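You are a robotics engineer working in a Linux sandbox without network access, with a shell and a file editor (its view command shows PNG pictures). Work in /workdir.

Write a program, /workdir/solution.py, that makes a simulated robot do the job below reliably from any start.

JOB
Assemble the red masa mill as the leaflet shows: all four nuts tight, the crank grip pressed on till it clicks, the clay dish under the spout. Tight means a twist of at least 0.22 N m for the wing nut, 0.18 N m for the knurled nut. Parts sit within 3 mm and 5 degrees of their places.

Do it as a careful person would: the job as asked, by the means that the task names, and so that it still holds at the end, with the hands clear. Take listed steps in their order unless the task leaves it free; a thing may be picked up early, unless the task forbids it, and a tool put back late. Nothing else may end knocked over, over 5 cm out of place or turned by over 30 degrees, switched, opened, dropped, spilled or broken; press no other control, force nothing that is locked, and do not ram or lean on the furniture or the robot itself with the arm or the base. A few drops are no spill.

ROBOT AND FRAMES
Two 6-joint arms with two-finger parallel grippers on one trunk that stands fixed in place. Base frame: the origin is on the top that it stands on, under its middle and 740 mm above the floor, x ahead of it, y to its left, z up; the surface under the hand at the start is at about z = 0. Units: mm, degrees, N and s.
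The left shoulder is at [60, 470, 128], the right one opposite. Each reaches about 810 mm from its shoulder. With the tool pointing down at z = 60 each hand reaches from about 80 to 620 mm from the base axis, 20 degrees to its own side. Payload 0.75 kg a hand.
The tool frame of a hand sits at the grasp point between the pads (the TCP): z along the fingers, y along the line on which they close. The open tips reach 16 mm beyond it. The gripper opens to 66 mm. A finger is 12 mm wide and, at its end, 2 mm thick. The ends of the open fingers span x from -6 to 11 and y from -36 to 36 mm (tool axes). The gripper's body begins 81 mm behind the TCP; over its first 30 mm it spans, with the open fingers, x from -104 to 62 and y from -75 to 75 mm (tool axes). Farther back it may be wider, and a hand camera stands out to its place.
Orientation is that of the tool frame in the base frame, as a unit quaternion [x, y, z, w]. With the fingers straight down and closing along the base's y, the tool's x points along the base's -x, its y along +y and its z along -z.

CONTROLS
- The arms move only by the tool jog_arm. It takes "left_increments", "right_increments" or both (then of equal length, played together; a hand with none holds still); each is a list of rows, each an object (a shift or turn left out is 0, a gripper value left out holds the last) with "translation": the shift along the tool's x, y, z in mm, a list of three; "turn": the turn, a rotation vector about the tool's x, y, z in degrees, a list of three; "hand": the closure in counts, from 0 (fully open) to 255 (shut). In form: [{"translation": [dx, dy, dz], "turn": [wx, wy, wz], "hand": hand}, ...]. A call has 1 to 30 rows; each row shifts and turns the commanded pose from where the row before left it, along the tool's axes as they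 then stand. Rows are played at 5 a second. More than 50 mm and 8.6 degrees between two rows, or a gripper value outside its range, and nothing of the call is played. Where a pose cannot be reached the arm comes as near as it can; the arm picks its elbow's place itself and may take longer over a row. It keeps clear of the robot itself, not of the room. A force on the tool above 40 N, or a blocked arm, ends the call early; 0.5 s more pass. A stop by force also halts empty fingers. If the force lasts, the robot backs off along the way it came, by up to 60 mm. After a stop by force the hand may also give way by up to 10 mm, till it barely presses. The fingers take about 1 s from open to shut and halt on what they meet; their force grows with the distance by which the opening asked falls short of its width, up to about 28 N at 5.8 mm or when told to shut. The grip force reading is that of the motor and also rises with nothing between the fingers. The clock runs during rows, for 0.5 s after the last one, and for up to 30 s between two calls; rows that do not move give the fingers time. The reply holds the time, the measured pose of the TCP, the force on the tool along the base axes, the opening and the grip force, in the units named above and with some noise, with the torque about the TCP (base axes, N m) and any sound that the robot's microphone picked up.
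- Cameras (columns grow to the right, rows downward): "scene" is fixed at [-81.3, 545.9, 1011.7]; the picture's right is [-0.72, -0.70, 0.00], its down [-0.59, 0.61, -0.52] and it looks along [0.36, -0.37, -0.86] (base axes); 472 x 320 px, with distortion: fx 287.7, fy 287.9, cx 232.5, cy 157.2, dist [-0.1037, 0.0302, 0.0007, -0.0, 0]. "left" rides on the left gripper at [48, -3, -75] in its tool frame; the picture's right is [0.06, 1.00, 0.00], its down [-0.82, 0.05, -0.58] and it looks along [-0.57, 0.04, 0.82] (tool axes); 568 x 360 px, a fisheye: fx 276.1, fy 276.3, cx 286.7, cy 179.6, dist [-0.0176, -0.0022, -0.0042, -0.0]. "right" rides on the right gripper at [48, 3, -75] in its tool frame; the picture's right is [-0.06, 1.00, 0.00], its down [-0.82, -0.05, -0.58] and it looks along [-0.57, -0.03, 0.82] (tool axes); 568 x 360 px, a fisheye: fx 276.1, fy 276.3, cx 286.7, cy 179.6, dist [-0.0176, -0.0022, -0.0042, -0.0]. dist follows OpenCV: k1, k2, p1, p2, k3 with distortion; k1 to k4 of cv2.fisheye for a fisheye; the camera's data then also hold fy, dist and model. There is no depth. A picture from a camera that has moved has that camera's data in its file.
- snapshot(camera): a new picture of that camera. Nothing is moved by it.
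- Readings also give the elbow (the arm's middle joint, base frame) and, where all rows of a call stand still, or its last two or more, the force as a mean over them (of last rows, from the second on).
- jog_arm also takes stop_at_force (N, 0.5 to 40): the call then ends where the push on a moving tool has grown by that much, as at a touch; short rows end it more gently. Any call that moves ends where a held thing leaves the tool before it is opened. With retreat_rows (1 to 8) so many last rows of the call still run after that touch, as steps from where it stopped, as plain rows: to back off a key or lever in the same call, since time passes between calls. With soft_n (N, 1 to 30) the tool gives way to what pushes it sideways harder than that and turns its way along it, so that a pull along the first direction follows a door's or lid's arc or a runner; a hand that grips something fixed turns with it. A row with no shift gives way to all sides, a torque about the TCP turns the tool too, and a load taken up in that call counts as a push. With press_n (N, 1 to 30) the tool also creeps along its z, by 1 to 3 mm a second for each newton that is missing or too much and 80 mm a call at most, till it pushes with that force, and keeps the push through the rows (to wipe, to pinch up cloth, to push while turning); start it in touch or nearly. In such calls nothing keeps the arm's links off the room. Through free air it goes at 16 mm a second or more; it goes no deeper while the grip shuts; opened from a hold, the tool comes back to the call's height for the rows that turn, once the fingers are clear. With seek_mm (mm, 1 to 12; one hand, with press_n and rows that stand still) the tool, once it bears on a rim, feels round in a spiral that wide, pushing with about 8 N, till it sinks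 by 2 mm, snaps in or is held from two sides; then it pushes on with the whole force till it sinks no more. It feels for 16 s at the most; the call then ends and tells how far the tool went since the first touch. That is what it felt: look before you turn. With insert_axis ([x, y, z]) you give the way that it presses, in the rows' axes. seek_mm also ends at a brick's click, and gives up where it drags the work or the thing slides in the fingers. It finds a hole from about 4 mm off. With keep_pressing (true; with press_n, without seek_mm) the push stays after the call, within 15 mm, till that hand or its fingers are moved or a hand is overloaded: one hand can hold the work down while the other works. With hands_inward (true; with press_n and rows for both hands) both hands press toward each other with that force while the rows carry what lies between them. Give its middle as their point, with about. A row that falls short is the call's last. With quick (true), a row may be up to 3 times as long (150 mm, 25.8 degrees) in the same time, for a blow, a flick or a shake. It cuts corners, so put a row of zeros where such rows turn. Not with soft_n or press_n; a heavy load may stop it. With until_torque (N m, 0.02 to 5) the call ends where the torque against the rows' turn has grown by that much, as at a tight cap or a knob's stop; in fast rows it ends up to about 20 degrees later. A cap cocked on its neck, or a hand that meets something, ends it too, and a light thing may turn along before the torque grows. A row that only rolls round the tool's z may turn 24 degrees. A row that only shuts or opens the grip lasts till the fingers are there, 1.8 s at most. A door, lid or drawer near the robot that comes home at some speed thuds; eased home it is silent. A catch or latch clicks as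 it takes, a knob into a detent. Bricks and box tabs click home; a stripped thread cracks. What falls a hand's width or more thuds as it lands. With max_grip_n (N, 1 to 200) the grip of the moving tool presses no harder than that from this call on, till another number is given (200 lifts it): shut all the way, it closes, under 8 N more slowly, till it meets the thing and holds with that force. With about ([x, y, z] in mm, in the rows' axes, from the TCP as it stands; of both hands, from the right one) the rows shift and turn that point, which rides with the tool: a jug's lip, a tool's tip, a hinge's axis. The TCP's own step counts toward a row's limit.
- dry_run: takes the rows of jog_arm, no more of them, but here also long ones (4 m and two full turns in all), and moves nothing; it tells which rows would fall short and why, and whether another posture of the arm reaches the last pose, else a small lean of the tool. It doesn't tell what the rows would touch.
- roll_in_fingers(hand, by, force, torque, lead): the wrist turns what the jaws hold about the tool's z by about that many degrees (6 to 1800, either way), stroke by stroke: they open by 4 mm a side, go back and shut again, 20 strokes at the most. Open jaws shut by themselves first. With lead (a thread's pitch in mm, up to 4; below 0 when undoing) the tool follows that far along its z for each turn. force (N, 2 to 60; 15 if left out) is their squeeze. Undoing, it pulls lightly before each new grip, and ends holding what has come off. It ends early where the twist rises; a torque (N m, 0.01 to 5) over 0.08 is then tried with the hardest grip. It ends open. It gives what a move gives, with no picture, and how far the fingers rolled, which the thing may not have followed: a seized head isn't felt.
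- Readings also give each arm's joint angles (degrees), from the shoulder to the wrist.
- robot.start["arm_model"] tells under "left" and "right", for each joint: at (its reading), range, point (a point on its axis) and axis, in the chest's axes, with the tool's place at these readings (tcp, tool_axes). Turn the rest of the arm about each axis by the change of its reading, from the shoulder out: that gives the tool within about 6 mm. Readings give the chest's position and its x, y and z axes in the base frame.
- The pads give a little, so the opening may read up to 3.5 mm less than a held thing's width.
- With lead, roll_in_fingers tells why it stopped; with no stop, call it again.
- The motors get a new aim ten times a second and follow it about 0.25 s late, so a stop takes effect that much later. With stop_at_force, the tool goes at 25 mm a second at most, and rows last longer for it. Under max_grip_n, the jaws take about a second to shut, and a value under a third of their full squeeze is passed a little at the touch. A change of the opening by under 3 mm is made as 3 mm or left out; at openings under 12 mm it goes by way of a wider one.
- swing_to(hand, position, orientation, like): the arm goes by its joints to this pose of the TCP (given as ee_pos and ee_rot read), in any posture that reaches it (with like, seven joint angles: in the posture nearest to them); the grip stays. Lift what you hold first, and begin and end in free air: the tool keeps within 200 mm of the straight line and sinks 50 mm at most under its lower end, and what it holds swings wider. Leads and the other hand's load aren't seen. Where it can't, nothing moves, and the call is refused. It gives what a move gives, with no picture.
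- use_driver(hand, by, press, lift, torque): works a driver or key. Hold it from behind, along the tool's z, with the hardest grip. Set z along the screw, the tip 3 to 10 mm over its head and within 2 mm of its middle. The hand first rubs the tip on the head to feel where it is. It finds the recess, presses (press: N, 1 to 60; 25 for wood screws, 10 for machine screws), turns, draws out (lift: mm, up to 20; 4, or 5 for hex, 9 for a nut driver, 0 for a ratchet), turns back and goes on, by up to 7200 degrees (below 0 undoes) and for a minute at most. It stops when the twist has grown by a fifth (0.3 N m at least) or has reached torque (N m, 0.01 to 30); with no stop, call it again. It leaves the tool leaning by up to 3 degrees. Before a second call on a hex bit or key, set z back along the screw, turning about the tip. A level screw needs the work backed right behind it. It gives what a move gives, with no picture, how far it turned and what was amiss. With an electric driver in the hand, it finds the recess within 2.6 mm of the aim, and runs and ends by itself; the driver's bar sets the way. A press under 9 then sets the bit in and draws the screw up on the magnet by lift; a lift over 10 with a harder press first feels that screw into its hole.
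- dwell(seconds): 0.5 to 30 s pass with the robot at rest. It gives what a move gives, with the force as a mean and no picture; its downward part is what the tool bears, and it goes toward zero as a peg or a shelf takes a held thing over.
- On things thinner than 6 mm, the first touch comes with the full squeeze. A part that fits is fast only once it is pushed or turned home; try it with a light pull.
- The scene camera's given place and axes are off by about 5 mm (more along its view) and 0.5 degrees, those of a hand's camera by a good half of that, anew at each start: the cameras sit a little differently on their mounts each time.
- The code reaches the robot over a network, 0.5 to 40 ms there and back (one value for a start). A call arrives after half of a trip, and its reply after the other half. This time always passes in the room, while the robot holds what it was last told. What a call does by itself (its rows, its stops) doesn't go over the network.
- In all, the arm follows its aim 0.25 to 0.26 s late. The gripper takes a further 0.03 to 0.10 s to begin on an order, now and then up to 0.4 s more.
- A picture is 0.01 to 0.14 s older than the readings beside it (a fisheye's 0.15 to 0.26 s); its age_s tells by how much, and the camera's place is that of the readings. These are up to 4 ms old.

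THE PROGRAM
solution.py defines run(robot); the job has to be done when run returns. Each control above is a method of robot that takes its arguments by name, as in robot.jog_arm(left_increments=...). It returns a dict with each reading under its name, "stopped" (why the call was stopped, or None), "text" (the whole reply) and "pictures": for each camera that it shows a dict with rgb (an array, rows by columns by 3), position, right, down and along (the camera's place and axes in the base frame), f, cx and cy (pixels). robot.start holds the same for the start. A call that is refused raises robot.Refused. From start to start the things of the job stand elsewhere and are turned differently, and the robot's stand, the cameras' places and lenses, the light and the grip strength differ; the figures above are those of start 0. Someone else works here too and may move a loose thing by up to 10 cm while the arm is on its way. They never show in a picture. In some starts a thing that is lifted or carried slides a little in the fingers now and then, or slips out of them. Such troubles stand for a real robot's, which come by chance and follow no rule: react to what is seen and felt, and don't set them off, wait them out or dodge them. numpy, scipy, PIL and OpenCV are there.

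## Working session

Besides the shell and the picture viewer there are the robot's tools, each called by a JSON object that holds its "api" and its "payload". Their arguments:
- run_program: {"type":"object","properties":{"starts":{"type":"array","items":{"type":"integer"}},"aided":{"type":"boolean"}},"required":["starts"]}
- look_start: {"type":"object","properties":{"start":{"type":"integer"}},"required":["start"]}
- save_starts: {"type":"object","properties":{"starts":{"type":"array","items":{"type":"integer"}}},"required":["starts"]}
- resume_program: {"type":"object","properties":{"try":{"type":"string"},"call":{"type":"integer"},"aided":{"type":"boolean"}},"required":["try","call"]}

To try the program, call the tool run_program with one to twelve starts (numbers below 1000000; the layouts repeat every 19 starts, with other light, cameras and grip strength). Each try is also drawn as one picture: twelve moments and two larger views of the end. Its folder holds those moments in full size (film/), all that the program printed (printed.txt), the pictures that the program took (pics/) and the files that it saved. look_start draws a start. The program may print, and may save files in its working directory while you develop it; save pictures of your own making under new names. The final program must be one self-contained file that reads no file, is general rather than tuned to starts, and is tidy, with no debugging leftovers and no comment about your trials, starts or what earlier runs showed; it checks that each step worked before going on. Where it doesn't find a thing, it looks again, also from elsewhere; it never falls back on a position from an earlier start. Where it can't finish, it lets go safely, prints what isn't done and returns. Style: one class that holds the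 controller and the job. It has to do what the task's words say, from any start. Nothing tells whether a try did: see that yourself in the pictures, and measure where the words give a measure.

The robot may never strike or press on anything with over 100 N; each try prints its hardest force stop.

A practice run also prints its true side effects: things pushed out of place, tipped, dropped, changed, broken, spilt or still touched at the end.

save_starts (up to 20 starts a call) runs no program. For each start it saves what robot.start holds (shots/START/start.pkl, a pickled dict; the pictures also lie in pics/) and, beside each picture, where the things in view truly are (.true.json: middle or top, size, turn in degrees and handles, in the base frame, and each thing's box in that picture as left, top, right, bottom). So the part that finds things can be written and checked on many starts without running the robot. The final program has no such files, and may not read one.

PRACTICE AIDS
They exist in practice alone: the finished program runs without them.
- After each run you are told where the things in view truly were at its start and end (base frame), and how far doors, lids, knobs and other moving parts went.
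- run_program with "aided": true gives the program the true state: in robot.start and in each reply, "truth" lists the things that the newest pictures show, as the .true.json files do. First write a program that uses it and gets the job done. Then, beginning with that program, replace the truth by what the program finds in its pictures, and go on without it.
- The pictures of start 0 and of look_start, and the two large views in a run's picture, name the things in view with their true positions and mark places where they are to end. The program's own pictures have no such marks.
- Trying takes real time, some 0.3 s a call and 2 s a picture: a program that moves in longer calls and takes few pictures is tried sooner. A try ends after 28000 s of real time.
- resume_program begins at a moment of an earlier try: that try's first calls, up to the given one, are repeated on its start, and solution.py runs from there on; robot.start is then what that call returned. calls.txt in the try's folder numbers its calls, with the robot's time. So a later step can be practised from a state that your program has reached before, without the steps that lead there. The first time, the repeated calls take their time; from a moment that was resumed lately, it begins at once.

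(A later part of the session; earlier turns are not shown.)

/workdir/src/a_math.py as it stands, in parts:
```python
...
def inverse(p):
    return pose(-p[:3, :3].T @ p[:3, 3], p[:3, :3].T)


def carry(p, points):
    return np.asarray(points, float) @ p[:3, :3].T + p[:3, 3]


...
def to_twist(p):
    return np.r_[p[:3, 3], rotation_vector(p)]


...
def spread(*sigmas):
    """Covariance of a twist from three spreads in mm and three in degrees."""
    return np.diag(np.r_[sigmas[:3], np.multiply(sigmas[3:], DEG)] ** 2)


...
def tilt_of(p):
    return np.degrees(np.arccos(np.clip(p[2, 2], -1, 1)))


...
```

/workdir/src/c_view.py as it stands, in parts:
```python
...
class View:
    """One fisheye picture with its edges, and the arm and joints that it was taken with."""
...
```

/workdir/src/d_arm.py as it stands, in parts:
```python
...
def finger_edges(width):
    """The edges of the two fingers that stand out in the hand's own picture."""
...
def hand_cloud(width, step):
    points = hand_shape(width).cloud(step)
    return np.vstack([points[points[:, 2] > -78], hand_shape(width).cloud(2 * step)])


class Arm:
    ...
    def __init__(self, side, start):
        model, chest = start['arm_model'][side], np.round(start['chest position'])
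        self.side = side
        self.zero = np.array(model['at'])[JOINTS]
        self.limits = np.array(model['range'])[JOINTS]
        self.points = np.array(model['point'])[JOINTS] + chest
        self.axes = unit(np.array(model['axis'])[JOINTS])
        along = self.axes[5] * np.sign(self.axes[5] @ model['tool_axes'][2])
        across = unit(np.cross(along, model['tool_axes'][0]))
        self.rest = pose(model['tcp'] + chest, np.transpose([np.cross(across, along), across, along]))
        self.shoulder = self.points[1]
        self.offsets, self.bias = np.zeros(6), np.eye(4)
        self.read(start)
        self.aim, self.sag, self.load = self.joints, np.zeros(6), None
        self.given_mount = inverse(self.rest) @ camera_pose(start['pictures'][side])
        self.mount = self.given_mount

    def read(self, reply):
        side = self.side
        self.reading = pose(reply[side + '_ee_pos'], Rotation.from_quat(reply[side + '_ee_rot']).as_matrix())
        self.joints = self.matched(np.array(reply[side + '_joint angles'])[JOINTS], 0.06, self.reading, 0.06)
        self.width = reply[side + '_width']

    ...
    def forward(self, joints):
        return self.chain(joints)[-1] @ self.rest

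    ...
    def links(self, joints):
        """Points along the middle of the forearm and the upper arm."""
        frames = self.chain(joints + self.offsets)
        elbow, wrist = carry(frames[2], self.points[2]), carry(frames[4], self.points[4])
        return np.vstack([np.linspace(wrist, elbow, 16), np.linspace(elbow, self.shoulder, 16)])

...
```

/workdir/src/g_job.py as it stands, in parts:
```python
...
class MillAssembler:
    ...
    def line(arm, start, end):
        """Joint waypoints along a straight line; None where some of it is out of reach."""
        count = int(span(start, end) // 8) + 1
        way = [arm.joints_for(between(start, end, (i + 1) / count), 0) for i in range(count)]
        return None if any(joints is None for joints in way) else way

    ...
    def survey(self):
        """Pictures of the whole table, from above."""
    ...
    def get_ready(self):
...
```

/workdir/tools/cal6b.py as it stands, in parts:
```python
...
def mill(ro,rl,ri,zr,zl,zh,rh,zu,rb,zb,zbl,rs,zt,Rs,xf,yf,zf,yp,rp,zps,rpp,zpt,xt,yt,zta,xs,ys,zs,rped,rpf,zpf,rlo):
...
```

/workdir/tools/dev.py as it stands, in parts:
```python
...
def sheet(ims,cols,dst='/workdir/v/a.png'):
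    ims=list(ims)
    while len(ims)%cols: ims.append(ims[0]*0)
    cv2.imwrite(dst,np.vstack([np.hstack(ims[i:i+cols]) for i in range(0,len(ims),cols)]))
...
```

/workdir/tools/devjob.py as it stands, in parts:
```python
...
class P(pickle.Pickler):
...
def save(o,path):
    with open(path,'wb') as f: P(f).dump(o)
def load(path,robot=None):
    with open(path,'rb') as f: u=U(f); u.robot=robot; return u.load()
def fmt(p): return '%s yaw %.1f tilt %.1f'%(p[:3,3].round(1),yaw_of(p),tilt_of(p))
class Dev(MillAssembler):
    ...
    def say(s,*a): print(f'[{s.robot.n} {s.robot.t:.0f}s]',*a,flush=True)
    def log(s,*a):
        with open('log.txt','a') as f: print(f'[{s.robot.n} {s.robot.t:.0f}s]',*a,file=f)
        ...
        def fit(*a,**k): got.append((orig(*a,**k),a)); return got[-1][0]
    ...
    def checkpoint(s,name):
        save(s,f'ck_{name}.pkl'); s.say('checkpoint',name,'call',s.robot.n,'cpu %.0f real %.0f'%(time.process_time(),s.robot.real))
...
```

```bash
cd /workdir && cat > /tmp/j.py <<'E'
exec(open('/workdir/tools/devjob.py').read())
import re,collections
D=pickle.load(open('runs/009_start4/dry.pkl','rb')); st=pickle.load(open('shots/4/start.pkl','rb')); a=Arm('right',st)
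C=collections.Counter(); B=[]; free=[]
for T,Q,r in D:
    m=re.search(r'\(row (\d+): ([^;]*);',r['text']); C[m.group(2) if m else r['text'][:40]]+=1
    if m and 'body' in m.group(2):
        k=int(m.group(1))-1
        if k>0: B.append((Q[k-1]+Q[k])/2)
    elif not m: free.append(Q[-1])
print(C,len(B))
rows=[]
for q in B:
    T=a.forward(q); P=carry(T,hand_cloud(66,5)); L=a.links(q); r=np.hypot(P[:,0],P[:,1]); i=r.argmin(); rl=np.hypot(L[:,0],L[:,1])
    ax=carry(T,[(0,0,z) for z in (0,-50,-100,-150,-200)])
    rows.append(np.r_[r.min(),P[i],hand_cloud(66,5)[i],rl.min(),np.hypot(ax[:,0],ax[:,1]),T[:3,3],180-tilt_of(T)])
rows=np.array(rows); print(rows[rows[:,0].argsort()][::6].round()); print(np.percentile(rows,[5,25,50,75,95],axis=0).round())
E
python /tmp/j.py
```

```text
Counter({"the arm would meet the robot's body": 260}) 260
[[  27.   26.   -7.  233. -105.  -23.  -96.  174.   50.   80.  111.  143.  174.   34.  -37.   92.   39.]
 [  46.   45.   -4.   55.   -1.  -33.   16.  205.   69.  102.  137.  172.  208.   59.  -37.   66.   47.]
 [  49.   45.  -20.  280. -113.   23. -120.  163.  163.  163.  163.  163.  163.  159.  -38.  160.    0.]
 [  60.   60.    7.  201. -112.   -3. -121.  164.  172.  172.  172.  172.  172.  171.   13.   80.    0.]
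 [  68.   66.  -13.  191. -113.   23. -120.  184.  145.  155.  164.  174.  184.  121.  -80.   48.   13.]
 [  75.   47.  -58.  223. -113.   23. -120.  189.  189.  189.  189.  189.  189.  134. -134.  103.    0.]
 [  80.   43.  -68.  241. -113.  -23. -120.  189.  188.  188.  188.  188.  188.  146. -119.  121.    0.]
 [  83.   80.   19.  347. -113.   23. -120.  165.  165.  165.  165.  165.  165.  146.  -76.  227.    0.]
 [  87.   80.  -34.  208.   -6.   75.  -76.  162.  162.  162.  162.  162.  162.  146.  -69.  132.    0.]
 [  90.   43.  -78.  262. -113.  -23. -120.  193.  209.  205.  201.  197.  193.  146. -150.  153.    5.]
 [  92.   92.    8.  188.   20.   75.  -76.  168.  161.  163.  166.  168.  170.  159.  -28.  111.    5.]
 [  94.   85.  -40.  277.   22.  -75. -104.  158.  159.  159.  159.  159.  159.  159.  -13.  173.    0.]
 [  97.   94.  -25.  223.   22.   75. -104.  168.  168.  168.  168.  168.  168.  146.  -83.  119.    0.]
 [ 101.   73.  -69.  223.   -1.   35.   16.  245.  135.  158.  185.  215.  245.  109.  -79.  234.   44.]
 [ 104.   94.   44.  128.   22.   75. -104.  159.  173.  171.  170.  168.  167.  171.   24.   25.    3.]
 [ 108.   63.  -87.  368.  -22.   75. -104.  180.  180.  180.  180.  180.  180.  134. -121.  264.    0.]
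 [ 110.  108.   20.  201.   62.   14. -104.  161.  174.  174.  174.  174.  174.  171.   28.   97.    0.]
 [ 111.  108.  -27.  185.   62.  -14. -104.  172.  172.  172.  172.  172.  172.  159.  -66.   81.    0.]
 [ 114.   71.  -89.  320.  -25.  -60.  -50.  204.  166.  174.  184.  193.  204.   71. -150.  265.   17.]
 [ 115.   67.  -93.  302.   20.   75.  -76.  196.  191.  192.  193.  195.  196.  109. -157.  225.    7.]
 [ 117.  108.   42.  230.   62.  -14. -104.  160.  174.  174.  174.  174.  174.  171.   33.  126.    0.]
 [ 119.  104.  -58.  405. -113.   23. -120.  216.  215.  215.  215.  215.  215.  134. -169.  285.    0.]
 [ 121.   98.  -70.  257.   62.  -14. -104.  184.  184.  184.  184.  184.  184.  146. -112.  153.    0.]
 [ 126.  115.   53.  184.   32.   34. -235.  159.  314.  280.  246.  212.  178.  296.  104.   36.   44.]
 [ 130.  116.  -59.  326.   22.   75. -104.  205.  236.  219.  207.  202.  205.  234.  -35.  276.   50.]
 [ 134.   72. -113.  235.  -22.   75. -104.  212.  212.  212.  212.  212.  212.  121. -174.  131.    0.]
 [ 137.   66. -120.  234.   21.   75.  -95.  213.  213.  213.  213.  213.  213.  121. -175.  140.    0.]
 [ 140.  102.  -96.  226.  -22.  -75. -104.  214.  214.  214.  214.  214.  214.  134. -167.  122.    0.]
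 [ 144.   89. -113.  334.   62.   14. -104.  207.  207.  207.  207.  207.  207.  134. -158.  230.    0.]
 [ 155.  120.  -98.  233.   22.   75. -104.  214.  214.  214.  214.  214.  214.  121. -176.  129.    0.]
 [ 158.   84. -134.  338.   -2.   75. -104.  233.  233.  233.  233.  233.  233.  121. -199.  234.    0.]
 [ 165.  135.  -94.  319. -113.   23. -120.  225.  257.  249.  240.  232.  225.  109. -233.  232.   15.]
 [ 170.   76. -152.  257.   22.   75. -104.  248.  248.  248.  248.  248.  248.  121. -216.  153.    0.]
 [ 181.   41. -176.  378. -113.  -23. -120.  291.  291.  291.  291.  291.  291.  109. -270.  258.    0.]
 [ 188.   52. -180.  151. -113.  -23. -120.  303.  303.  303.  303.  303.  303.   96. -287.   31.    0.]
 [ 192.    5. -191.  162. -113.  -23. -120.  266.  265.  265.  265.  266.  266.  109. -242.   41.    0.]
 [ 195.   76. -180.  241.   -1.   35.   16.  336.  224.  251.  278.  307.  336.  109. -196.  253.   40.]
 [ 199.   83. -181.  206.   -6.   75.  -76.  274.  274.  274.  274.  274.  274.  109. -252.  130.    0.]
 [ 207.   81. -190.  371.   22.   75. -104.  285.  285.  285.  285.  285.  285.  109. -263.  267.    0.]
 [ 214.   83. -197.  366.  -18.   75.  -76.  309.  281.  286.  293.  301.  309.  146. -239.  289.   21.]
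 [ 224.  111. -194.  308.  -22.  -75. -104.  292.  305.  301.  298.  295.  292.  134. -274.  207.    7.]
 [ 230.   60. -222.  351.  -18.  -75.  -76.  324.  295.  301.  308.  315.  324.   34. -293.  273.   18.]
 [ 237.   62. -229.  402. -105.   23.  -96.  385.  268.  297.  326.  355.  385.   84. -255.  262.   38.]
 [ 274.  116. -248.  341.  -18.   75.  -76.  391.  337.  343.  355.  371.  391.  208. -265.  287.   59.]]
[[  50.   35. -217.  132. -113.  -75. -235.  162.  134.  154.  159.  162.  163.   71. -280.   28.    0.]
 [  93.   63. -152.  184. -113.  -23. -120.  169.  172.  173.  174.  174.  174.  109. -218.   77.    0.]
 [ 120.   83.  -81.  241.  -18.   23. -104.  201.  209.  206.  203.  201.  202.  134. -137.  140.    0.]
 [ 173.  100.  -25.  319.   22.   75. -104.  258.  264.  257.  257.  257.  258.  159.  -49.  211.   14.]
 [ 230.  120.   28.  402.   62.   75.  -76.  314.  310.  309.  311.  311.  314.  234.   44.  279.   47.]]
```

```bash
cd /workdir && cat >> /tmp/j.py <<'E'
print('----')
im=np.full((900,1500,3),255,np.uint8)
for q in B:
    T=a.forward(q); L=a.links(q); W=L[0]; E=L[15]; lean=180-tilt_of(T)
    f=lambda p:(int(150+p[0]*1.6),int(300-p[1]*1.2)); g=lambda p:(int(900+p[0]*1.6),int(850-p[2]*1.5))
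    col=(int(np.clip(W[2]*1.0-200,0,255)),0,int(np.clip(455-W[2],0,255)))
    for h in (f,g):
        cv2.line(im,h(W),h(E),(200,200,200),1); cv2.line(im,h(W),h(T[:3,3]),(120,220,120),1)
for q in B:
    T=a.forward(q); L=a.links(q); W=L[0]
    col=(int(np.clip(W[2]*1.0-200,0,255)),0,int(np.clip(455-W[2],0,255)))
    for h in (f,g): cv2.circle(im,h(W),3,col,-1); cv2.circle(im,h(T[:3,3]),2,(0,140,0),-1)
cv2.circle(im,f((0,0,0)),8,(0,0,0),2); cv2.line(im,g((0,0,0)),g((0,0,600)),(0,0,0),1)
for x in range(0,300,50): cv2.line(im,f((x,200,0)),f((x,-470,0)),(0,0,0),1)
cv2.imwrite('v/a.png',im)
E
python /tmp/j.py | tail -1
```

```text
----
```

View /workdir/v/a.png

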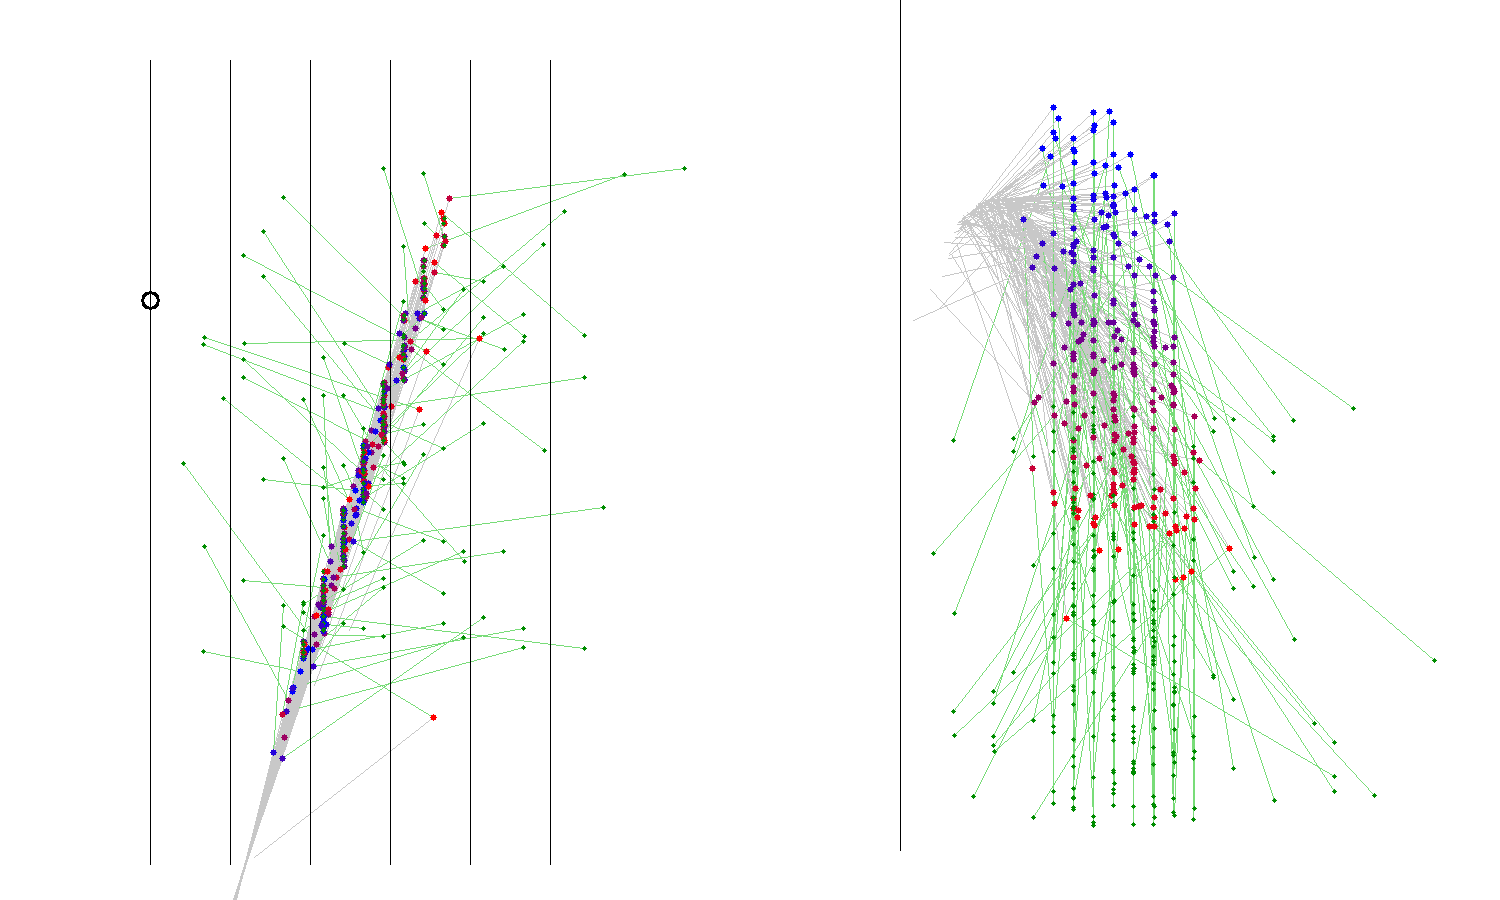

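```bash
cd /workdir && cat >> /tmp/j.py <<'E'
B=np.array(B); print('----',np.percentile(B[:,0],[0,2,5,25,50,75,100]))
lo=[];hi=[]
for T,Q,r in D:
    k=int(re.search(r'\(row (\d+)',r['text']).group(1))-1; lo.append(Q[k-1][0]); hi.append(Q[k][0])
print('---- last ok',np.sort(lo)[-5:],'first bad',np.sort(hi)[:14])
for q in B[B[:,0]<75]: T=a.forward(q); P=carry(T,hand_cloud(66,5)); print('----',q.round(),T[:3,3].round(),np.hypot(P[:,0],P[:,1]).min().round())
E
python /tmp/j.py | grep -- '----'; python - <<'E'
s=open('/workdir/src/d_arm.py').read()
s=s.replace("        self.points = np.array(model['point'])","        self.limits[0, 1] = 76.0    # farther inward the robot refuses, to keep the arm off its trunk\n        self.points = np.array(model['point'])")
open('/workdir/src/d_arm.py','w').write(s)
E
```

```text
----
---- [46.17 75.64 76.14 76.6  77.08 77.72 79.65]
---- last ok [77.12 77.13 77.16 77.23 77.23] first bad [47.7  72.35 74.85 76.03 77.07 77.08 77.08 77.12 77.14 77.15 77.17 77.2  77.2  77.21]
---- [  74.   19.  108.   57.   61. -115.] [ 34. -31.  76.] 36.0
---- [  46.  -10.  157.   52.   50. -135.] [  84. -272.   22.] 250.0
---- [  72.   31.   90.   44.   83. -126.] [ 59. -37.  66.] 46.0
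```

```bash
cd /workdir && sed -i 's/self.limits\[0, 1\] = 76.0    # farther inward the robot refuses, to keep the arm off its trunk/self.limits[[0, 2], 1] = 76, 150    # beyond these the robot refuses, to keep the arm off its own body/' src/d_arm.py && cat > solution.py <<'E'
exec(open('/workdir/tools/devjob.py').read(),globals())
def run(robot):
    s=Dev(robot); s.keep=False
    try:
        shots=s.get_ready()
        s.say('mill',fmt(s.mill.place),*[(a.offsets.round(1),to_twist(inverse(a.given_mount)@a.mount)[:3].round(1)) for a in s.arms])
        save((s,shots,robot.start.get('truth')),'survey.pkl'); s.checkpoint('ready')
    except Exception: traceback.print_exc(file=sys.stdout); save(s,'fail.pkl')
E
```

```text
(no output)
```

{"api": "run_program", "payload": {"starts": [4,8,1,2,3,5,6,7], "aided": true}}

```text
start 4: the program ran to its end; ended at 89 s after 45 calls; force stops 0; side effects: none; picture: runs/010_start4/film.png
truly, at the start (base frame, mm): bronze bush middle [342.0, -54.0, 11.0], turned -79.0 degrees; mill spindle middle [166.0, -300.0, 98.0], turned -64.0 degrees; masa wiper middle [247.0, 170.0, 9.0], turned -13.0 degrees; grinding plate middle [284.0, 328.0, 12.0], turned -93.0 degrees; corn hopper middle [456.0, 579.0, 35.0], turned -81.0 degrees; feed worm middle [304.0, -121.0, 17.0], turned -96.0 degrees; ring gasket middle [243.0, 505.0, 16.0], turned -89.0 degrees; upper plate middle [452.0, 352.0, 15.0], turned -90.0 degrees; bearing bridge middle [616.0, -201.0, 7.0], turned -98.0 degrees; nylon bush middle [363.0, -104.0, 12.0], turned -92.0 degrees; mill crank middle [490.0, -90.0, 15.0], turned -96.0 degrees; crank washer middle [144.0, -256.0, 39.0], turned -64.0 degrees; clay dish middle [340.0, -288.0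, 19.0], turned -94.0 degrees; wing nut middle [187.0, -24.0, 10.0], turned -51.0 degrees; wing nut middle [130.0, -29.0, 10.0], turned -34.0 degrees; wing nut middle [226.0, -111.0, 10.0], turned -18.0 degrees
truly, at the end (base frame, mm): bronze bush middle [342.0, -54.0, 11.0], turned -79.0 degrees; mill spindle middle [166.0, -300.0, 98.0], turned -64.0 degrees; masa wiper middle [247.0, 170.0, 9.0], turned -13.0 degrees; grinding plate middle [284.0, 328.0, 12.0], turned -93.0 degrees; corn hopper middle [456.0, 579.0, 35.0], turned -81.0 degrees; feed worm middle [304.0, -121.0, 17.0], turned -96.0 degrees; ring gasket middle [243.0, 505.0, 16.0], turned -89.0 degrees; upper plate middle [452.0, 352.0, 15.0], turned -90.0 degrees; bearing bridge middle [616.0, -201.0, 7.0], turned -98.0 degrees; nylon bush middle [363.0, -104.0, 12.0], turned -92.0 degrees; mill crank middle [490.0, -90.0, 15.0], turned -96.0 degrees; crank washer middle [144.0, -256.0, 39.0], turned -64.0 degrees; clay dish middle [340.0, -288.0, 19.0], turned -94.0 degrees; wing nut middle [187.0, -24.0, 10.0], turned -51.0 degrees; wing nut middle [130.0, -29.0, 10.0], turned -34.0 degrees; wing nut middle [226.0, -111.0, 10.0], turned -18.0 degrees
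[45 89s] mill [394.1  93.7  -0. ] yaw 0.3 tilt 0.0 (array([ 1. ,  0.3, -0.1, -3.9,  0.6,  0.2]), array([-1.4, -3.4,  1. ])) (array([ 0.8,  0.2, -0.3, -1.4, -0.2,  0.3]), array([-1.7, -1.3, -0.3]))
[45 89s] checkpoint ready call 45 cpu 15 real 106

start 8: the program ran to its end; ended at 86 s after 44 calls; force stops 0; side effects: none; picture: runs/010_start8/film.png
truly, at the start (base frame, mm): bronze bush middle [287.0, -91.0, 11.0], turned -62.0 degrees; mill spindle middle [192.0, -267.0, 98.0], turned -114.0 degrees; masa wiper middle [204.0, 141.0, 9.0], turned -49.0 degrees; grinding plate middle [252.0, 319.0, 12.0], turned -96.0 degrees; corn hopper middle [441.0, 541.0, 35.0], turned -99.0 degrees; feed worm middle [358.0, -188.0, 17.0], turned -69.0 degrees; ring gasket middle [257.0, 504.0, 16.0], turned -107.0 degrees; upper plate middle [452.0, 352.0, 15.0], turned -90.0 degrees; bearing bridge middle [559.0, -109.0, 7.0], turned -80.0 degrees; nylon bush middle [303.0, -188.0, 12.0], turned -82.0 degrees; mill crank middle [463.0, -103.0, 15.0], turned -115.0 degrees; crank washer middle [212.0, -221.0, 39.0], turned -114.0 degrees; clay dish middle [355.0, -296.0, 19.0], turned -92.0 degrees; wing nut middle [243.0, 14.0, 10.0], turned -7.0 degrees; wing nut middle [319.0, -1.0, 10.0], turned 17.0 degrees; wing nut middle [171.0, -98.0, 10.0], turned 49.0 degrees
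truly, at the end (base frame, mm): bronze bush middle [287.0, -91.0, 11.0], turned -62.0 degrees; mill spindle middle [192.0, -267.0, 98.0], turned -114.0 degrees; masa wiper middle [204.0, 141.0, 9.0], turned -49.0 degrees; grinding plate middle [252.0, 319.0, 12.0], turned -96.0 degrees; corn hopper middle [441.0, 541.0, 35.0], turned -99.0 degrees; feed worm middle [358.0, -188.0, 17.0], turned -69.0 degrees; ring gasket middle [257.0, 504.0, 16.0], turned -107.0 degrees; upper plate middle [452.0, 352.0, 15.0], turned -90.0 degrees; bearing bridge middle [559.0, -109.0, 7.0], turned -80.0 degrees; nylon bush middle [303.0, -188.0, 12.0], turned -82.0 degrees; mill crank middle [463.0, -103.0, 15.0], turned -115.0 degrees; crank washer middle [212.0, -221.0, 39.0], turned -114.0 degrees; clay dish middle [355.0, -296.0, 19.0], turned -92.0 degrees; wing nut middle [243.0, 14.0, 10.0], turned -7.0 degrees; wing nut middle [319.0, -1.0, 10.0], turned 17.0 degrees; wing nut middle [171.0, -98.0, 10.0], turned 49.0 degrees
[44 86s] mill [397.6  88.2   0. ] yaw -0.7 tilt 0.0 (array([ 2. ,  0.5, -0.1, -4. , -2.5, -0.6]), array([ 1.4, -0.9,  3. ])) (array([-0.6,  0.3, -0.4,  0.3,  1.6, -0.6]), array([-2.7, -1.5,  1.8]))
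[44 86s] checkpoint ready call 44 cpu 16 real 104

start 1: the program ran to its end; ended at 87 s after 45 calls; force stops 0; side effects: none; picture: runs/010_start1/film.png
truly, at the start (base frame, mm): bronze bush middle [348.0, -57.0, 11.0], turned -98.0 degrees; mill spindle middle [179.0, -323.0, 98.0], turned -108.0 degrees; masa wiper middle [190.0, 135.0, 9.0], turned -28.0 degrees; grinding plate middle [281.0, 318.0, 12.0], turned -100.0 degrees; corn hopper middle [462.0, 576.0, 35.0], turned -96.0 degrees; feed worm middle [364.0, -190.0, 17.0], turned -98.0 degrees; ring gasket middle [241.0, 506.0, 16.0], turned -72.0 degrees; upper plate middle [452.0, 352.0, 15.0], turned -90.0 degrees; bearing bridge middle [606.0, -150.0, 7.0], turned -78.0 degrees; nylon bush middle [305.0, -182.0, 12.0], turned -116.0 degrees; mill crank middle [505.0, -107.0, 15.0], turned -69.0 degrees; crank washer middle [194.0, -275.0, 39.0], turned -108.0 degrees; clay dish middle [375.0, -312.0, 19.0], turned -109.0 degrees; wing nut middle [175.0, 27.0, 10.0], turned 12.0 degrees; wing nut middle [157.0, -39.0, 10.0], turned 11.0 degrees; wing nut middle [253.0, -128.0, 10.0], turned 31.0 degrees
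truly, at the end (base frame, mm): bronze bush middle [348.0, -57.0, 11.0], turned -98.0 degrees; mill spindle middle [179.0, -323.0, 98.0], turned -108.0 degrees; masa wiper middle [190.0, 135.0, 9.0], turned -28.0 degrees; grinding plate middle [281.0, 318.0, 12.0], turned -100.0 degrees; corn hopper middle [462.0, 576.0, 35.0], turned -96.0 degrees; feed worm middle [364.0, -190.0, 17.0], turned -98.0 degrees; ring gasket middle [241.0, 506.0, 16.0], turned -72.0 degrees; upper plate middle [452.0, 352.0, 15.0], turned -90.0 degrees; bearing bridge middle [606.0, -150.0, 7.0], turned -78.0 degrees; nylon bush middle [305.0, -182.0, 12.0], turned -116.0 degrees; mill crank middle [505.0, -107.0, 15.0], turned -69.0 degrees; crank washer middle [194.0, -275.0, 39.0], turned -108.0 degrees; clay dish middle [375.0, -312.0, 19.0], turned -109.0 degrees; wing nut middle [175.0, 27.0, 10.0], turned 12.0 degrees; wing nut middle [157.0, -39.0, 10.0], turned 11.0 degrees; wing nut middle [253.0, -128.0, 10.0], turned 31.0 degrees
[45 87s] mill [388.1  89.7   0. ] yaw 0.1 tilt 0.0 (array([-0.8, -0.2,  0.3,  1.9,  2.2, -1.2]), array([-2.3, -4.8, -1.6])) (array([-1.4, -0.8,  1.4,  4.3,  0.7, -0.7]), array([2.8, 4.5, 2.1]))
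[45 87s] checkpoint ready call 45 cpu 15 real 104

start 2: the program ran to its end; ended at 84 s after 44 calls; force stops 0; side effects: none; picture: runs/010_start2/film.png
truly, at the start (base frame, mm): bronze bush middle [299.0, -68.0, 11.0], turned -81.0 degrees; mill spindle middle [204.0, -323.0, 98.0], turned -64.0 degrees; masa wiper middle [280.0, 129.0, 9.0], turned -56.0 degrees; grinding plate middle [229.0, 332.0, 12.0], turned -81.0 degrees; corn hopper middle [446.0, 568.0, 35.0], turned -85.0 degrees; feed worm middle [292.0, -132.0, 17.0], turned -103.0 degrees; ring gasket middle [242.0, 484.0, 16.0], turned -83.0 degrees; upper plate middle [448.0, 341.0, 15.0], turned -92.0 degrees; bearing bridge middle [591.0, -204.0, 7.0], turned -83.0 degrees; nylon bush middle [349.0, -183.0, 12.0], turned -103.0 degrees; mill crank middle [453.0, -131.0, 15.0], turned -64.0 degrees; crank washer middle [182.0, -279.0, 39.0], turned -64.0 degrees; clay dish middle [362.0, -297.0, 19.0], turned -81.0 degrees; wing nut middle [197.0, -31.0, 10.0], turned -12.0 degrees; wing nut middle [213.0, -109.0, 10.0], turned 31.0 degrees; wing nut middle [216.0, -183.0, 10.0], turned 8.0 degrees
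truly, at the end (base frame, mm): bronze bush middle [299.0, -68.0, 11.0], turned -81.0 degrees; mill spindle middle [204.0, -323.0, 98.0], turned -64.0 degrees; masa wiper middle [280.0, 129.0, 9.0], turned -56.0 degrees; grinding plate middle [229.0, 332.0, 12.0], turned -81.0 degrees; corn hopper middle [446.0, 568.0, 35.0], turned -85.0 degrees; feed worm middle [292.0, -132.0, 17.0], turned -103.0 degrees; ring gasket middle [242.0, 484.0, 16.0], turned -83.0 degrees; upper plate middle [448.0, 341.0, 15.0], turned -92.0 degrees; bearing bridge middle [591.0, -204.0, 7.0], turned -83.0 degrees; nylon bush middle [349.0, -183.0, 12.0], turned -103.0 degrees; mill crank middle [453.0, -131.0, 15.0], turned -64.0 degrees; crank washer middle [182.0, -279.0, 39.0], turned -64.0 degrees; clay dish middle [362.0, -297.0, 19.0], turned -81.0 degrees; wing nut middle [197.0, -31.0, 10.0], turned -12.0 degrees; wing nut middle [213.0, -109.0, 10.0], turned 31.0 degrees; wing nut middle [216.0, -183.0, 10.0], turned 8.0 degrees
[44 84s] mill [394.1  94.2   0. ] yaw 0.8 tilt 0.0 (array([-1.3, -0.3,  0.5,  1.4,  1.1,  0.5]), array([-1.9,  1.4,  0.2])) (array([ 0.4, -0.2,  0.2,  1. , -1.8,  2.4]), array([-0.4,  2.1,  0.8]))
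[44 84s] checkpoint ready call 44 cpu 15 real 104

start 3: the program ran to its end; ended at 87 s after 45 calls; force stops 0; side effects: none; picture: runs/010_start3/film.png
truly, at the start (base frame, mm): bronze bush middle [177.0, 49.0, 11.0], turned -76.0 degrees; mill spindle middle [182.0, -322.0, 98.0], turned -101.0 degrees; masa wiper middle [255.0, 161.0, 9.0], turned -62.0 degrees; grinding plate middle [206.0, 324.0, 12.0], turned -74.0 degrees; corn hopper middle [442.0, 559.0, 35.0], turned -63.0 degrees; feed worm middle [305.0, -147.0, 17.0], turned -101.0 degrees; ring gasket middle [248.0, 516.0, 16.0], turned -105.0 degrees; upper plate middle [452.0, 352.0, 15.0], turned -90.0 degrees; bearing bridge middle [572.0, -218.0, 7.0], turned -84.0 degrees; nylon bush middle [343.0, -216.0, 12.0], turned -99.0 degrees; mill crank middle [500.0, -6.0, 15.0], turned -76.0 degrees; crank washer middle [191.0, -273.0, 39.0], turned -101.0 degrees; clay dish middle [383.0, -310.0, 19.0], turned -88.0 degrees; wing nut middle [229.0, -12.0, 10.0], turned 8.0 degrees; wing nut middle [167.0, -57.0, 10.0], turned 9.0 degrees; wing nut middle [90.0, -20.0, 10.0], turned -4.0 degrees
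truly, at the end (base frame, mm): bronze bush middle [177.0, 49.0, 11.0], turned -76.0 degrees; mill spindle middle [182.0, -322.0, 98.0], turned -101.0 degrees; masa wiper middle [255.0, 161.0, 9.0], turned -62.0 degrees; grinding plate middle [206.0, 324.0, 12.0], turned -74.0 degrees; corn hopper middle [442.0, 559.0, 35.0], turned -63.0 degrees; feed worm middle [305.0, -147.0, 17.0], turned -101.0 degrees; ring gasket middle [248.0, 516.0, 16.0], turned -105.0 degrees; upper plate middle [452.0, 352.0, 15.0], turned -90.0 degrees; bearing bridge middle [572.0, -218.0, 7.0], turned -84.0 degrees; nylon bush middle [343.0, -216.0, 12.0], turned -99.0 degrees; mill crank middle [500.0, -6.0, 15.0], turned -76.0 degrees; crank washer middle [191.0, -273.0, 39.0], turned -101.0 degrees; clay dish middle [383.0, -310.0, 19.0], turned -88.0 degrees; wing nut middle [229.0, -12.0, 10.0], turned 8.0 degrees; wing nut middle [167.0, -57.0, 10.0], turned 9.0 degrees; wing nut middle [90.0, -20.0, 10.0], turned -4.0 degrees
[45 87s] mill [392.2  93.3   0. ] yaw 0.9 tilt 0.0 (array([-1.5, -0.3,  0.5,  2. ,  1.7,  1.2]), array([-0.8, -2.5,  1.3])) (array([ 1.2,  0.2, -0.2, -1.2, -1.3, -0.9]), array([ 2.2, -1.3,  2.7]))
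[45 87s] checkpoint ready call 45 cpu 15 real 107

start 5: the program ran to its end; ended at 86 s after 44 calls; force stops 0; side effects: none; picture: runs/010_start5/film.png
truly, at the start (base frame, mm): bronze bush middle [336.0, -58.0, 11.0], turned -87.0 degrees; mill spindle middle [224.0, -331.0, 98.0], turned -121.0 degrees; masa wiper middle [238.0, 162.0, 9.0], turned -33.0 degrees; grinding plate middle [220.0, 318.0, 12.0], turned -105.0 degrees; corn hopper middle [453.0, 546.0, 35.0], turned -82.0 degrees; feed worm middle [367.0, -200.0, 17.0], turned -85.0 degrees; ring gasket middle [257.0, 490.0, 16.0], turned -100.0 degrees; upper plate middle [452.0, 352.0, 15.0], turned -90.0 degrees; bearing bridge middle [557.0, -201.0, 7.0], turned -103.0 degrees; nylon bush middle [260.0, -176.0, 12.0], turned -96.0 degrees; mill crank middle [442.0, -125.0, 15.0], turned -94.0 degrees; crank washer middle [250.0, -288.0, 39.0], turned -121.0 degrees; clay dish middle [394.0, -305.0, 19.0], turned -114.0 degrees; wing nut middle [345.0, -108.0, 10.0], turned -35.0 degrees; wing nut middle [141.0, -27.0, 10.0], turned -20.0 degrees; wing nut middle [204.0, -179.0, 10.0], turned 0.0 degrees
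truly, at the end (base frame, mm): bronze bush middle [336.0, -58.0, 11.0], turned -87.0 degrees; mill spindle middle [224.0, -331.0, 98.0], turned -121.0 degrees; masa wiper middle [238.0, 162.0, 9.0], turned -33.0 degrees; grinding plate middle [220.0, 318.0, 12.0], turned -105.0 degrees; corn hopper middle [453.0, 546.0, 35.0], turned -82.0 degrees; feed worm middle [367.0, -200.0, 17.0], turned -85.0 degrees; ring gasket middle [257.0, 490.0, 16.0], turned -100.0 degrees; upper plate middle [452.0, 352.0, 15.0], turned -90.0 degrees; bearing bridge middle [557.0, -201.0, 7.0], turned -103.0 degrees; nylon bush middle [260.0, -176.0, 12.0], turned -96.0 degrees; mill crank middle [442.0, -125.0, 15.0], turned -94.0 degrees; crank washer middle [250.0, -288.0, 39.0], turned -121.0 degrees; clay dish middle [394.0, -305.0, 19.0], turned -114.0 degrees; wing nut middle [345.0, -108.0, 10.0], turned -35.0 degrees; wing nut middle [141.0, -27.0, 10.0], turned -20.0 degrees; wing nut middle [204.0, -179.0, 10.0], turned 0.0 degrees
[44 86s] mill [400.1  86.7   0. ] yaw -0.5 tilt 0.0 (array([-1.2, -0. ,  0. ,  4.3, -2. ,  2.1]), array([-0.5, -0.8,  1.9])) (array([-1.7, -0.2,  0. ,  2.7,  0.5, -1.9]), array([ -2.1,  -1.8, -12.2]))
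[44 86s] checkpoint ready call 44 cpu 17 real 104

start 6: the program ran to its end; ended at 84 s after 44 calls; force stops 0; side effects: none; picture: runs/010_start6/film.png
truly, at the start (base frame, mm): bronze bush middle [283.0, -118.0, 11.0], turned -120.0 degrees; mill spindle middle [141.0, -254.0, 98.0], turned -58.0 degrees; masa wiper middle [225.0, 181.0, 9.0], turned -44.0 degrees; grinding plate middle [259.0, 335.0, 12.0], turned -90.0 degrees; corn hopper middle [444.0, 522.0, 35.0], turned -90.0 degrees; feed worm middle [356.0, -189.0, 17.0], turned -103.0 degrees; ring gasket middle [241.0, 515.0, 16.0], turned -91.0 degrees; upper plate middle [452.0, 352.0, 15.0], turned -90.0 degrees; bearing bridge middle [522.0, -131.0, 7.0], turned -99.0 degrees; nylon bush middle [222.0, -94.0, 12.0], turned -96.0 degrees; mill crank middle [423.0, -127.0, 15.0], turned -101.0 degrees; crank washer middle [115.0, -212.0, 39.0], turned -58.0 degrees; clay dish middle [389.0, -344.0, 19.0], turned -81.0 degrees; wing nut middle [301.0, 27.0, 10.0], turned -48.0 degrees; wing nut middle [246.0, 7.0, 10.0], turned 31.0 degrees; wing nut middle [136.0, -83.0, 10.0], turned -17.0 degrees
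truly, at the end (base frame, mm): bronze bush middle [283.0, -118.0, 11.0], turned -120.0 degrees; mill spindle middle [141.0, -254.0, 98.0], turned -58.0 degrees; masa wiper middle [225.0, 181.0, 9.0], turned -44.0 degrees; grinding plate middle [259.0, 335.0, 12.0], turned -90.0 degrees; corn hopper middle [444.0, 522.0, 35.0], turned -90.0 degrees; feed worm middle [356.0, -189.0, 17.0], turned -103.0 degrees; ring gasket middle [241.0, 515.0, 16.0], turned -91.0 degrees; upper plate middle [452.0, 352.0, 15.0], turned -90.0 degrees; bearing bridge middle [522.0, -131.0, 7.0], turned -99.0 degrees; nylon bush middle [222.0, -94.0, 12.0], turned -96.0 degrees; mill crank middle [423.0, -127.0, 15.0], turned -101.0 degrees; crank washer middle [115.0, -212.0, 39.0], turned -58.0 degrees; clay dish middle [389.0, -344.0, 19.0], turned -81.0 degrees; wing nut middle [301.0, 27.0, 10.0], turned -48.0 degrees; wing nut middle [246.0, 7.0, 10.0], turned 31.0 degrees; wing nut middle [136.0, -83.0, 10.0], turned -17.0 degrees
[44 84s] mill [397.7  89.5   0. ] yaw -0.1 tilt 0.0 (array([-0.2,  0.1, -0.1,  0.5, -0.7,  1.4]), array([-1.4, -2.1,  1.8])) (array([-0.7, -0.3,  0.3,  0.8,  0. , -1.9]), array([ 1.8, -0.6, -2.2]))
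[44 84s] checkpoint ready call 44 cpu 16 real 102

start 7: the program ran to its end; ended at 85 s after 44 calls; force stops 0; side effects: none; picture: runs/010_start7/film.png
truly, at the start (base frame, mm): bronze bush middle [304.0, -70.0, 11.0], turned -88.0 degrees; mill spindle middle [208.0, -290.0, 98.0], turned -68.0 degrees; masa wiper middle [214.0, 159.0, 9.0], turned -67.0 degrees; grinding plate middle [296.0, 312.0, 12.0], turned -85.0 degrees; corn hopper middle [445.0, 548.0, 35.0], turned -79.0 degrees; feed worm middle [356.0, -196.0, 17.0], turned -107.0 degrees; ring gasket middle [253.0, 491.0, 16.0], turned -68.0 degrees; upper plate middle [452.0, 352.0, 15.0], turned -90.0 degrees; bearing bridge middle [590.0, -220.0, 7.0], turned -69.0 degrees; nylon bush middle [255.0, -153.0, 12.0], turned -93.0 degrees; mill crank middle [474.0, -119.0, 15.0], turned -113.0 degrees; crank washer middle [189.0, -244.0, 39.0], turned -68.0 degrees; clay dish middle [359.0, -331.0, 19.0], turned -73.0 degrees; wing nut middle [162.0, 17.0, 10.0], turned -59.0 degrees; wing nut middle [159.0, -46.0, 10.0], turned -22.0 degrees; wing nut middle [339.0, -140.0, 10.0], turned 49.0 degrees
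truly, at the end (base frame, mm): bronze bush middle [304.0, -70.0, 11.0], turned -88.0 degrees; mill spindle middle [208.0, -290.0, 98.0], turned -68.0 degrees; masa wiper middle [214.0, 159.0, 9.0], turned -67.0 degrees; grinding plate middle [296.0, 312.0, 12.0], turned -85.0 degrees; corn hopper middle [445.0, 548.0, 35.0], turned -79.0 degrees; feed worm middle [356.0, -196.0, 17.0], turned -107.0 degrees; ring gasket middle [253.0, 491.0, 16.0], turned -68.0 degrees; upper plate middle [452.0, 352.0, 15.0], turned -90.0 degrees; bearing bridge middle [590.0, -220.0, 7.0], turned -69.0 degrees; nylon bush middle [255.0, -153.0, 12.0], turned -93.0 degrees; mill crank middle [474.0, -119.0, 15.0], turned -113.0 degrees; crank washer middle [189.0, -244.0, 39.0], turned -68.0 degrees; clay dish middle [359.0, -331.0, 19.0], turned -73.0 degrees; wing nut middle [162.0, 17.0, 10.0], turned -59.0 degrees; wing nut middle [159.0, -46.0, 10.0], turned -22.0 degrees; wing nut middle [339.0, -140.0, 10.0], turned 49.0 degrees
[44 85s] mill [398.   86.1   0. ] yaw -0.5 tilt 0.0 (array([ 0.4,  0. ,  0.2,  0.7, -2.5, -2.3]), array([-0.9, -0.4,  1.6])) (array([ 0.3, -0.1,  0.4, -2.6,  0.2,  2.3]), array([-1.8,  2.5,  4.1]))
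[44 85s] checkpoint ready call 44 cpu 15 real 100
```

```bash
cd /workdir && cat > /tmp/j.py <<'E'
exec(open('/workdir/tools/devjob.py').read())
os.chdir('/tmp')
for n in (4,8,1,2,3,5,6,7):
    s,shots,truth=load(f'/workdir/runs/010_start{n}/survey.pkl'); L=open(f'/workdir/runs/010_start{n}/log.txt').read().split('\n')
    L=[l for l in L if ' fit ' in l][-len(shots):]
    o=''
    for h in 'lr':
        ok=[l for l in L if f' {h} mill OK' in l]; o+=f' {h}: {len(ok)} sup %.2f sur %.1f'%(np.mean([float(l.split('sup ')[1][:4]) for l in ok]),np.max([float(l.split('sur ')[1][:3]) for l in ok]))
    f=[]
    for a in s.arms:
        sh=next(x for x in shots if x[1] is a); fit=View(*sh[:3]).fit(finger_edges(sh[3]),inverse(a.mount),spread(2,2,4,.3,.3,.3)); f.append((round(fit.support,2),(a.mount@fit.place)[:3,3].round(1)))
    E=np.array([m[5]-m[8] for m in s.moves]); print(n,len(shots),o,f,'joint err rms',np.sqrt((E**2).mean(0)).round(2))
ims=[]
s,shots,truth=load(f'/workdir/runs/010_start5/survey.pkl')
sheet([x[0]['rgb'][:,:,::-1] for x in shots[:11]+shots[-1:]],3)
E
python /tmp/j.py
```

```text
4 19  l: 10 sup 0.66 sur 2.4 r: 8 sup 0.60 sur 3.8 [(np.float64(0.91), array([-0.1, -0.1, -0. ])), (np.float64(0.93), array([-0.2,  0.2,  0.1]))] joint err rms [0.18 0.46 0.31 0.33 0.33 0.36]
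8 19  l: 10 sup 0.66 sur 2.8 r: 9 sup 0.64 sur 3.1 [(np.float64(0.9), array([ 0. , -0.1, -0.2])), (np.float64(0.91), array([-0.3,  0.2,  0.2]))] joint err rms [0.31 0.56 0.39 0.24 0.37 0.47]
1 19  l: 10 sup 0.64 sur 3.4 r: 6 sup 0.61 sur 3.4 [(np.float64(0.81), array([-0.2,  0. , -0.1])), (np.float64(0.93), array([-0. ,  0. ,  0.1]))] joint err rms [0.23 0.48 0.35 0.42 0.31 0.34]
2 19  l: 9 sup 0.71 sur 3.0 r: 8 sup 0.54 sur 1.8 [(np.float64(0.92), array([-0. ,  0.1, -0.1])), (np.float64(0.89), array([-0.1,  0.2,  0. ]))] joint err rms [0.24 0.49 0.3  0.38 0.28 0.37]
3 19  l: 10 sup 0.59 sur 3.0 r: 8 sup 0.62 sur 2.6 [(np.float64(0.85), array([ 0.1,  0. , -0.4])), (np.float64(0.92), array([-0.3,  0.1,  0.3]))] joint err rms [0.22 0.42 0.35 0.41 0.25 0.37]
5 19  l: 10 sup 0.62 sur 3.5 r: 9 sup 0.64 sur 3.6 [(np.float64(0.85), array([-0. ,  0.1, -0.3])), (np.float64(0.93), array([0.1, 0.1, 0.2]))] joint err rms [0.3  0.54 0.52 0.42 0.41 0.44]
6 19  l: 10 sup 0.68 sur 2.7 r: 8 sup 0.54 sur 2.6 [(np.float64(0.93), array([-0.2, -0. ,  0.1])), (np.float64(0.9), array([-0. ,  0.2,  0. ]))] joint err rms [0.22 0.44 0.29 0.45 0.33 0.43]
7 19  l: 10 sup 0.62 sur 2.4 r: 8 sup 0.59 sur 3.6 [(np.float64(0.9), array([-0.2, -0. , -0.2])), (np.float64(0.88), array([-0. ,  0.2,  0. ]))] joint err rms [0.19 0.41 0.38 0.37 0.33 0.41]
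```

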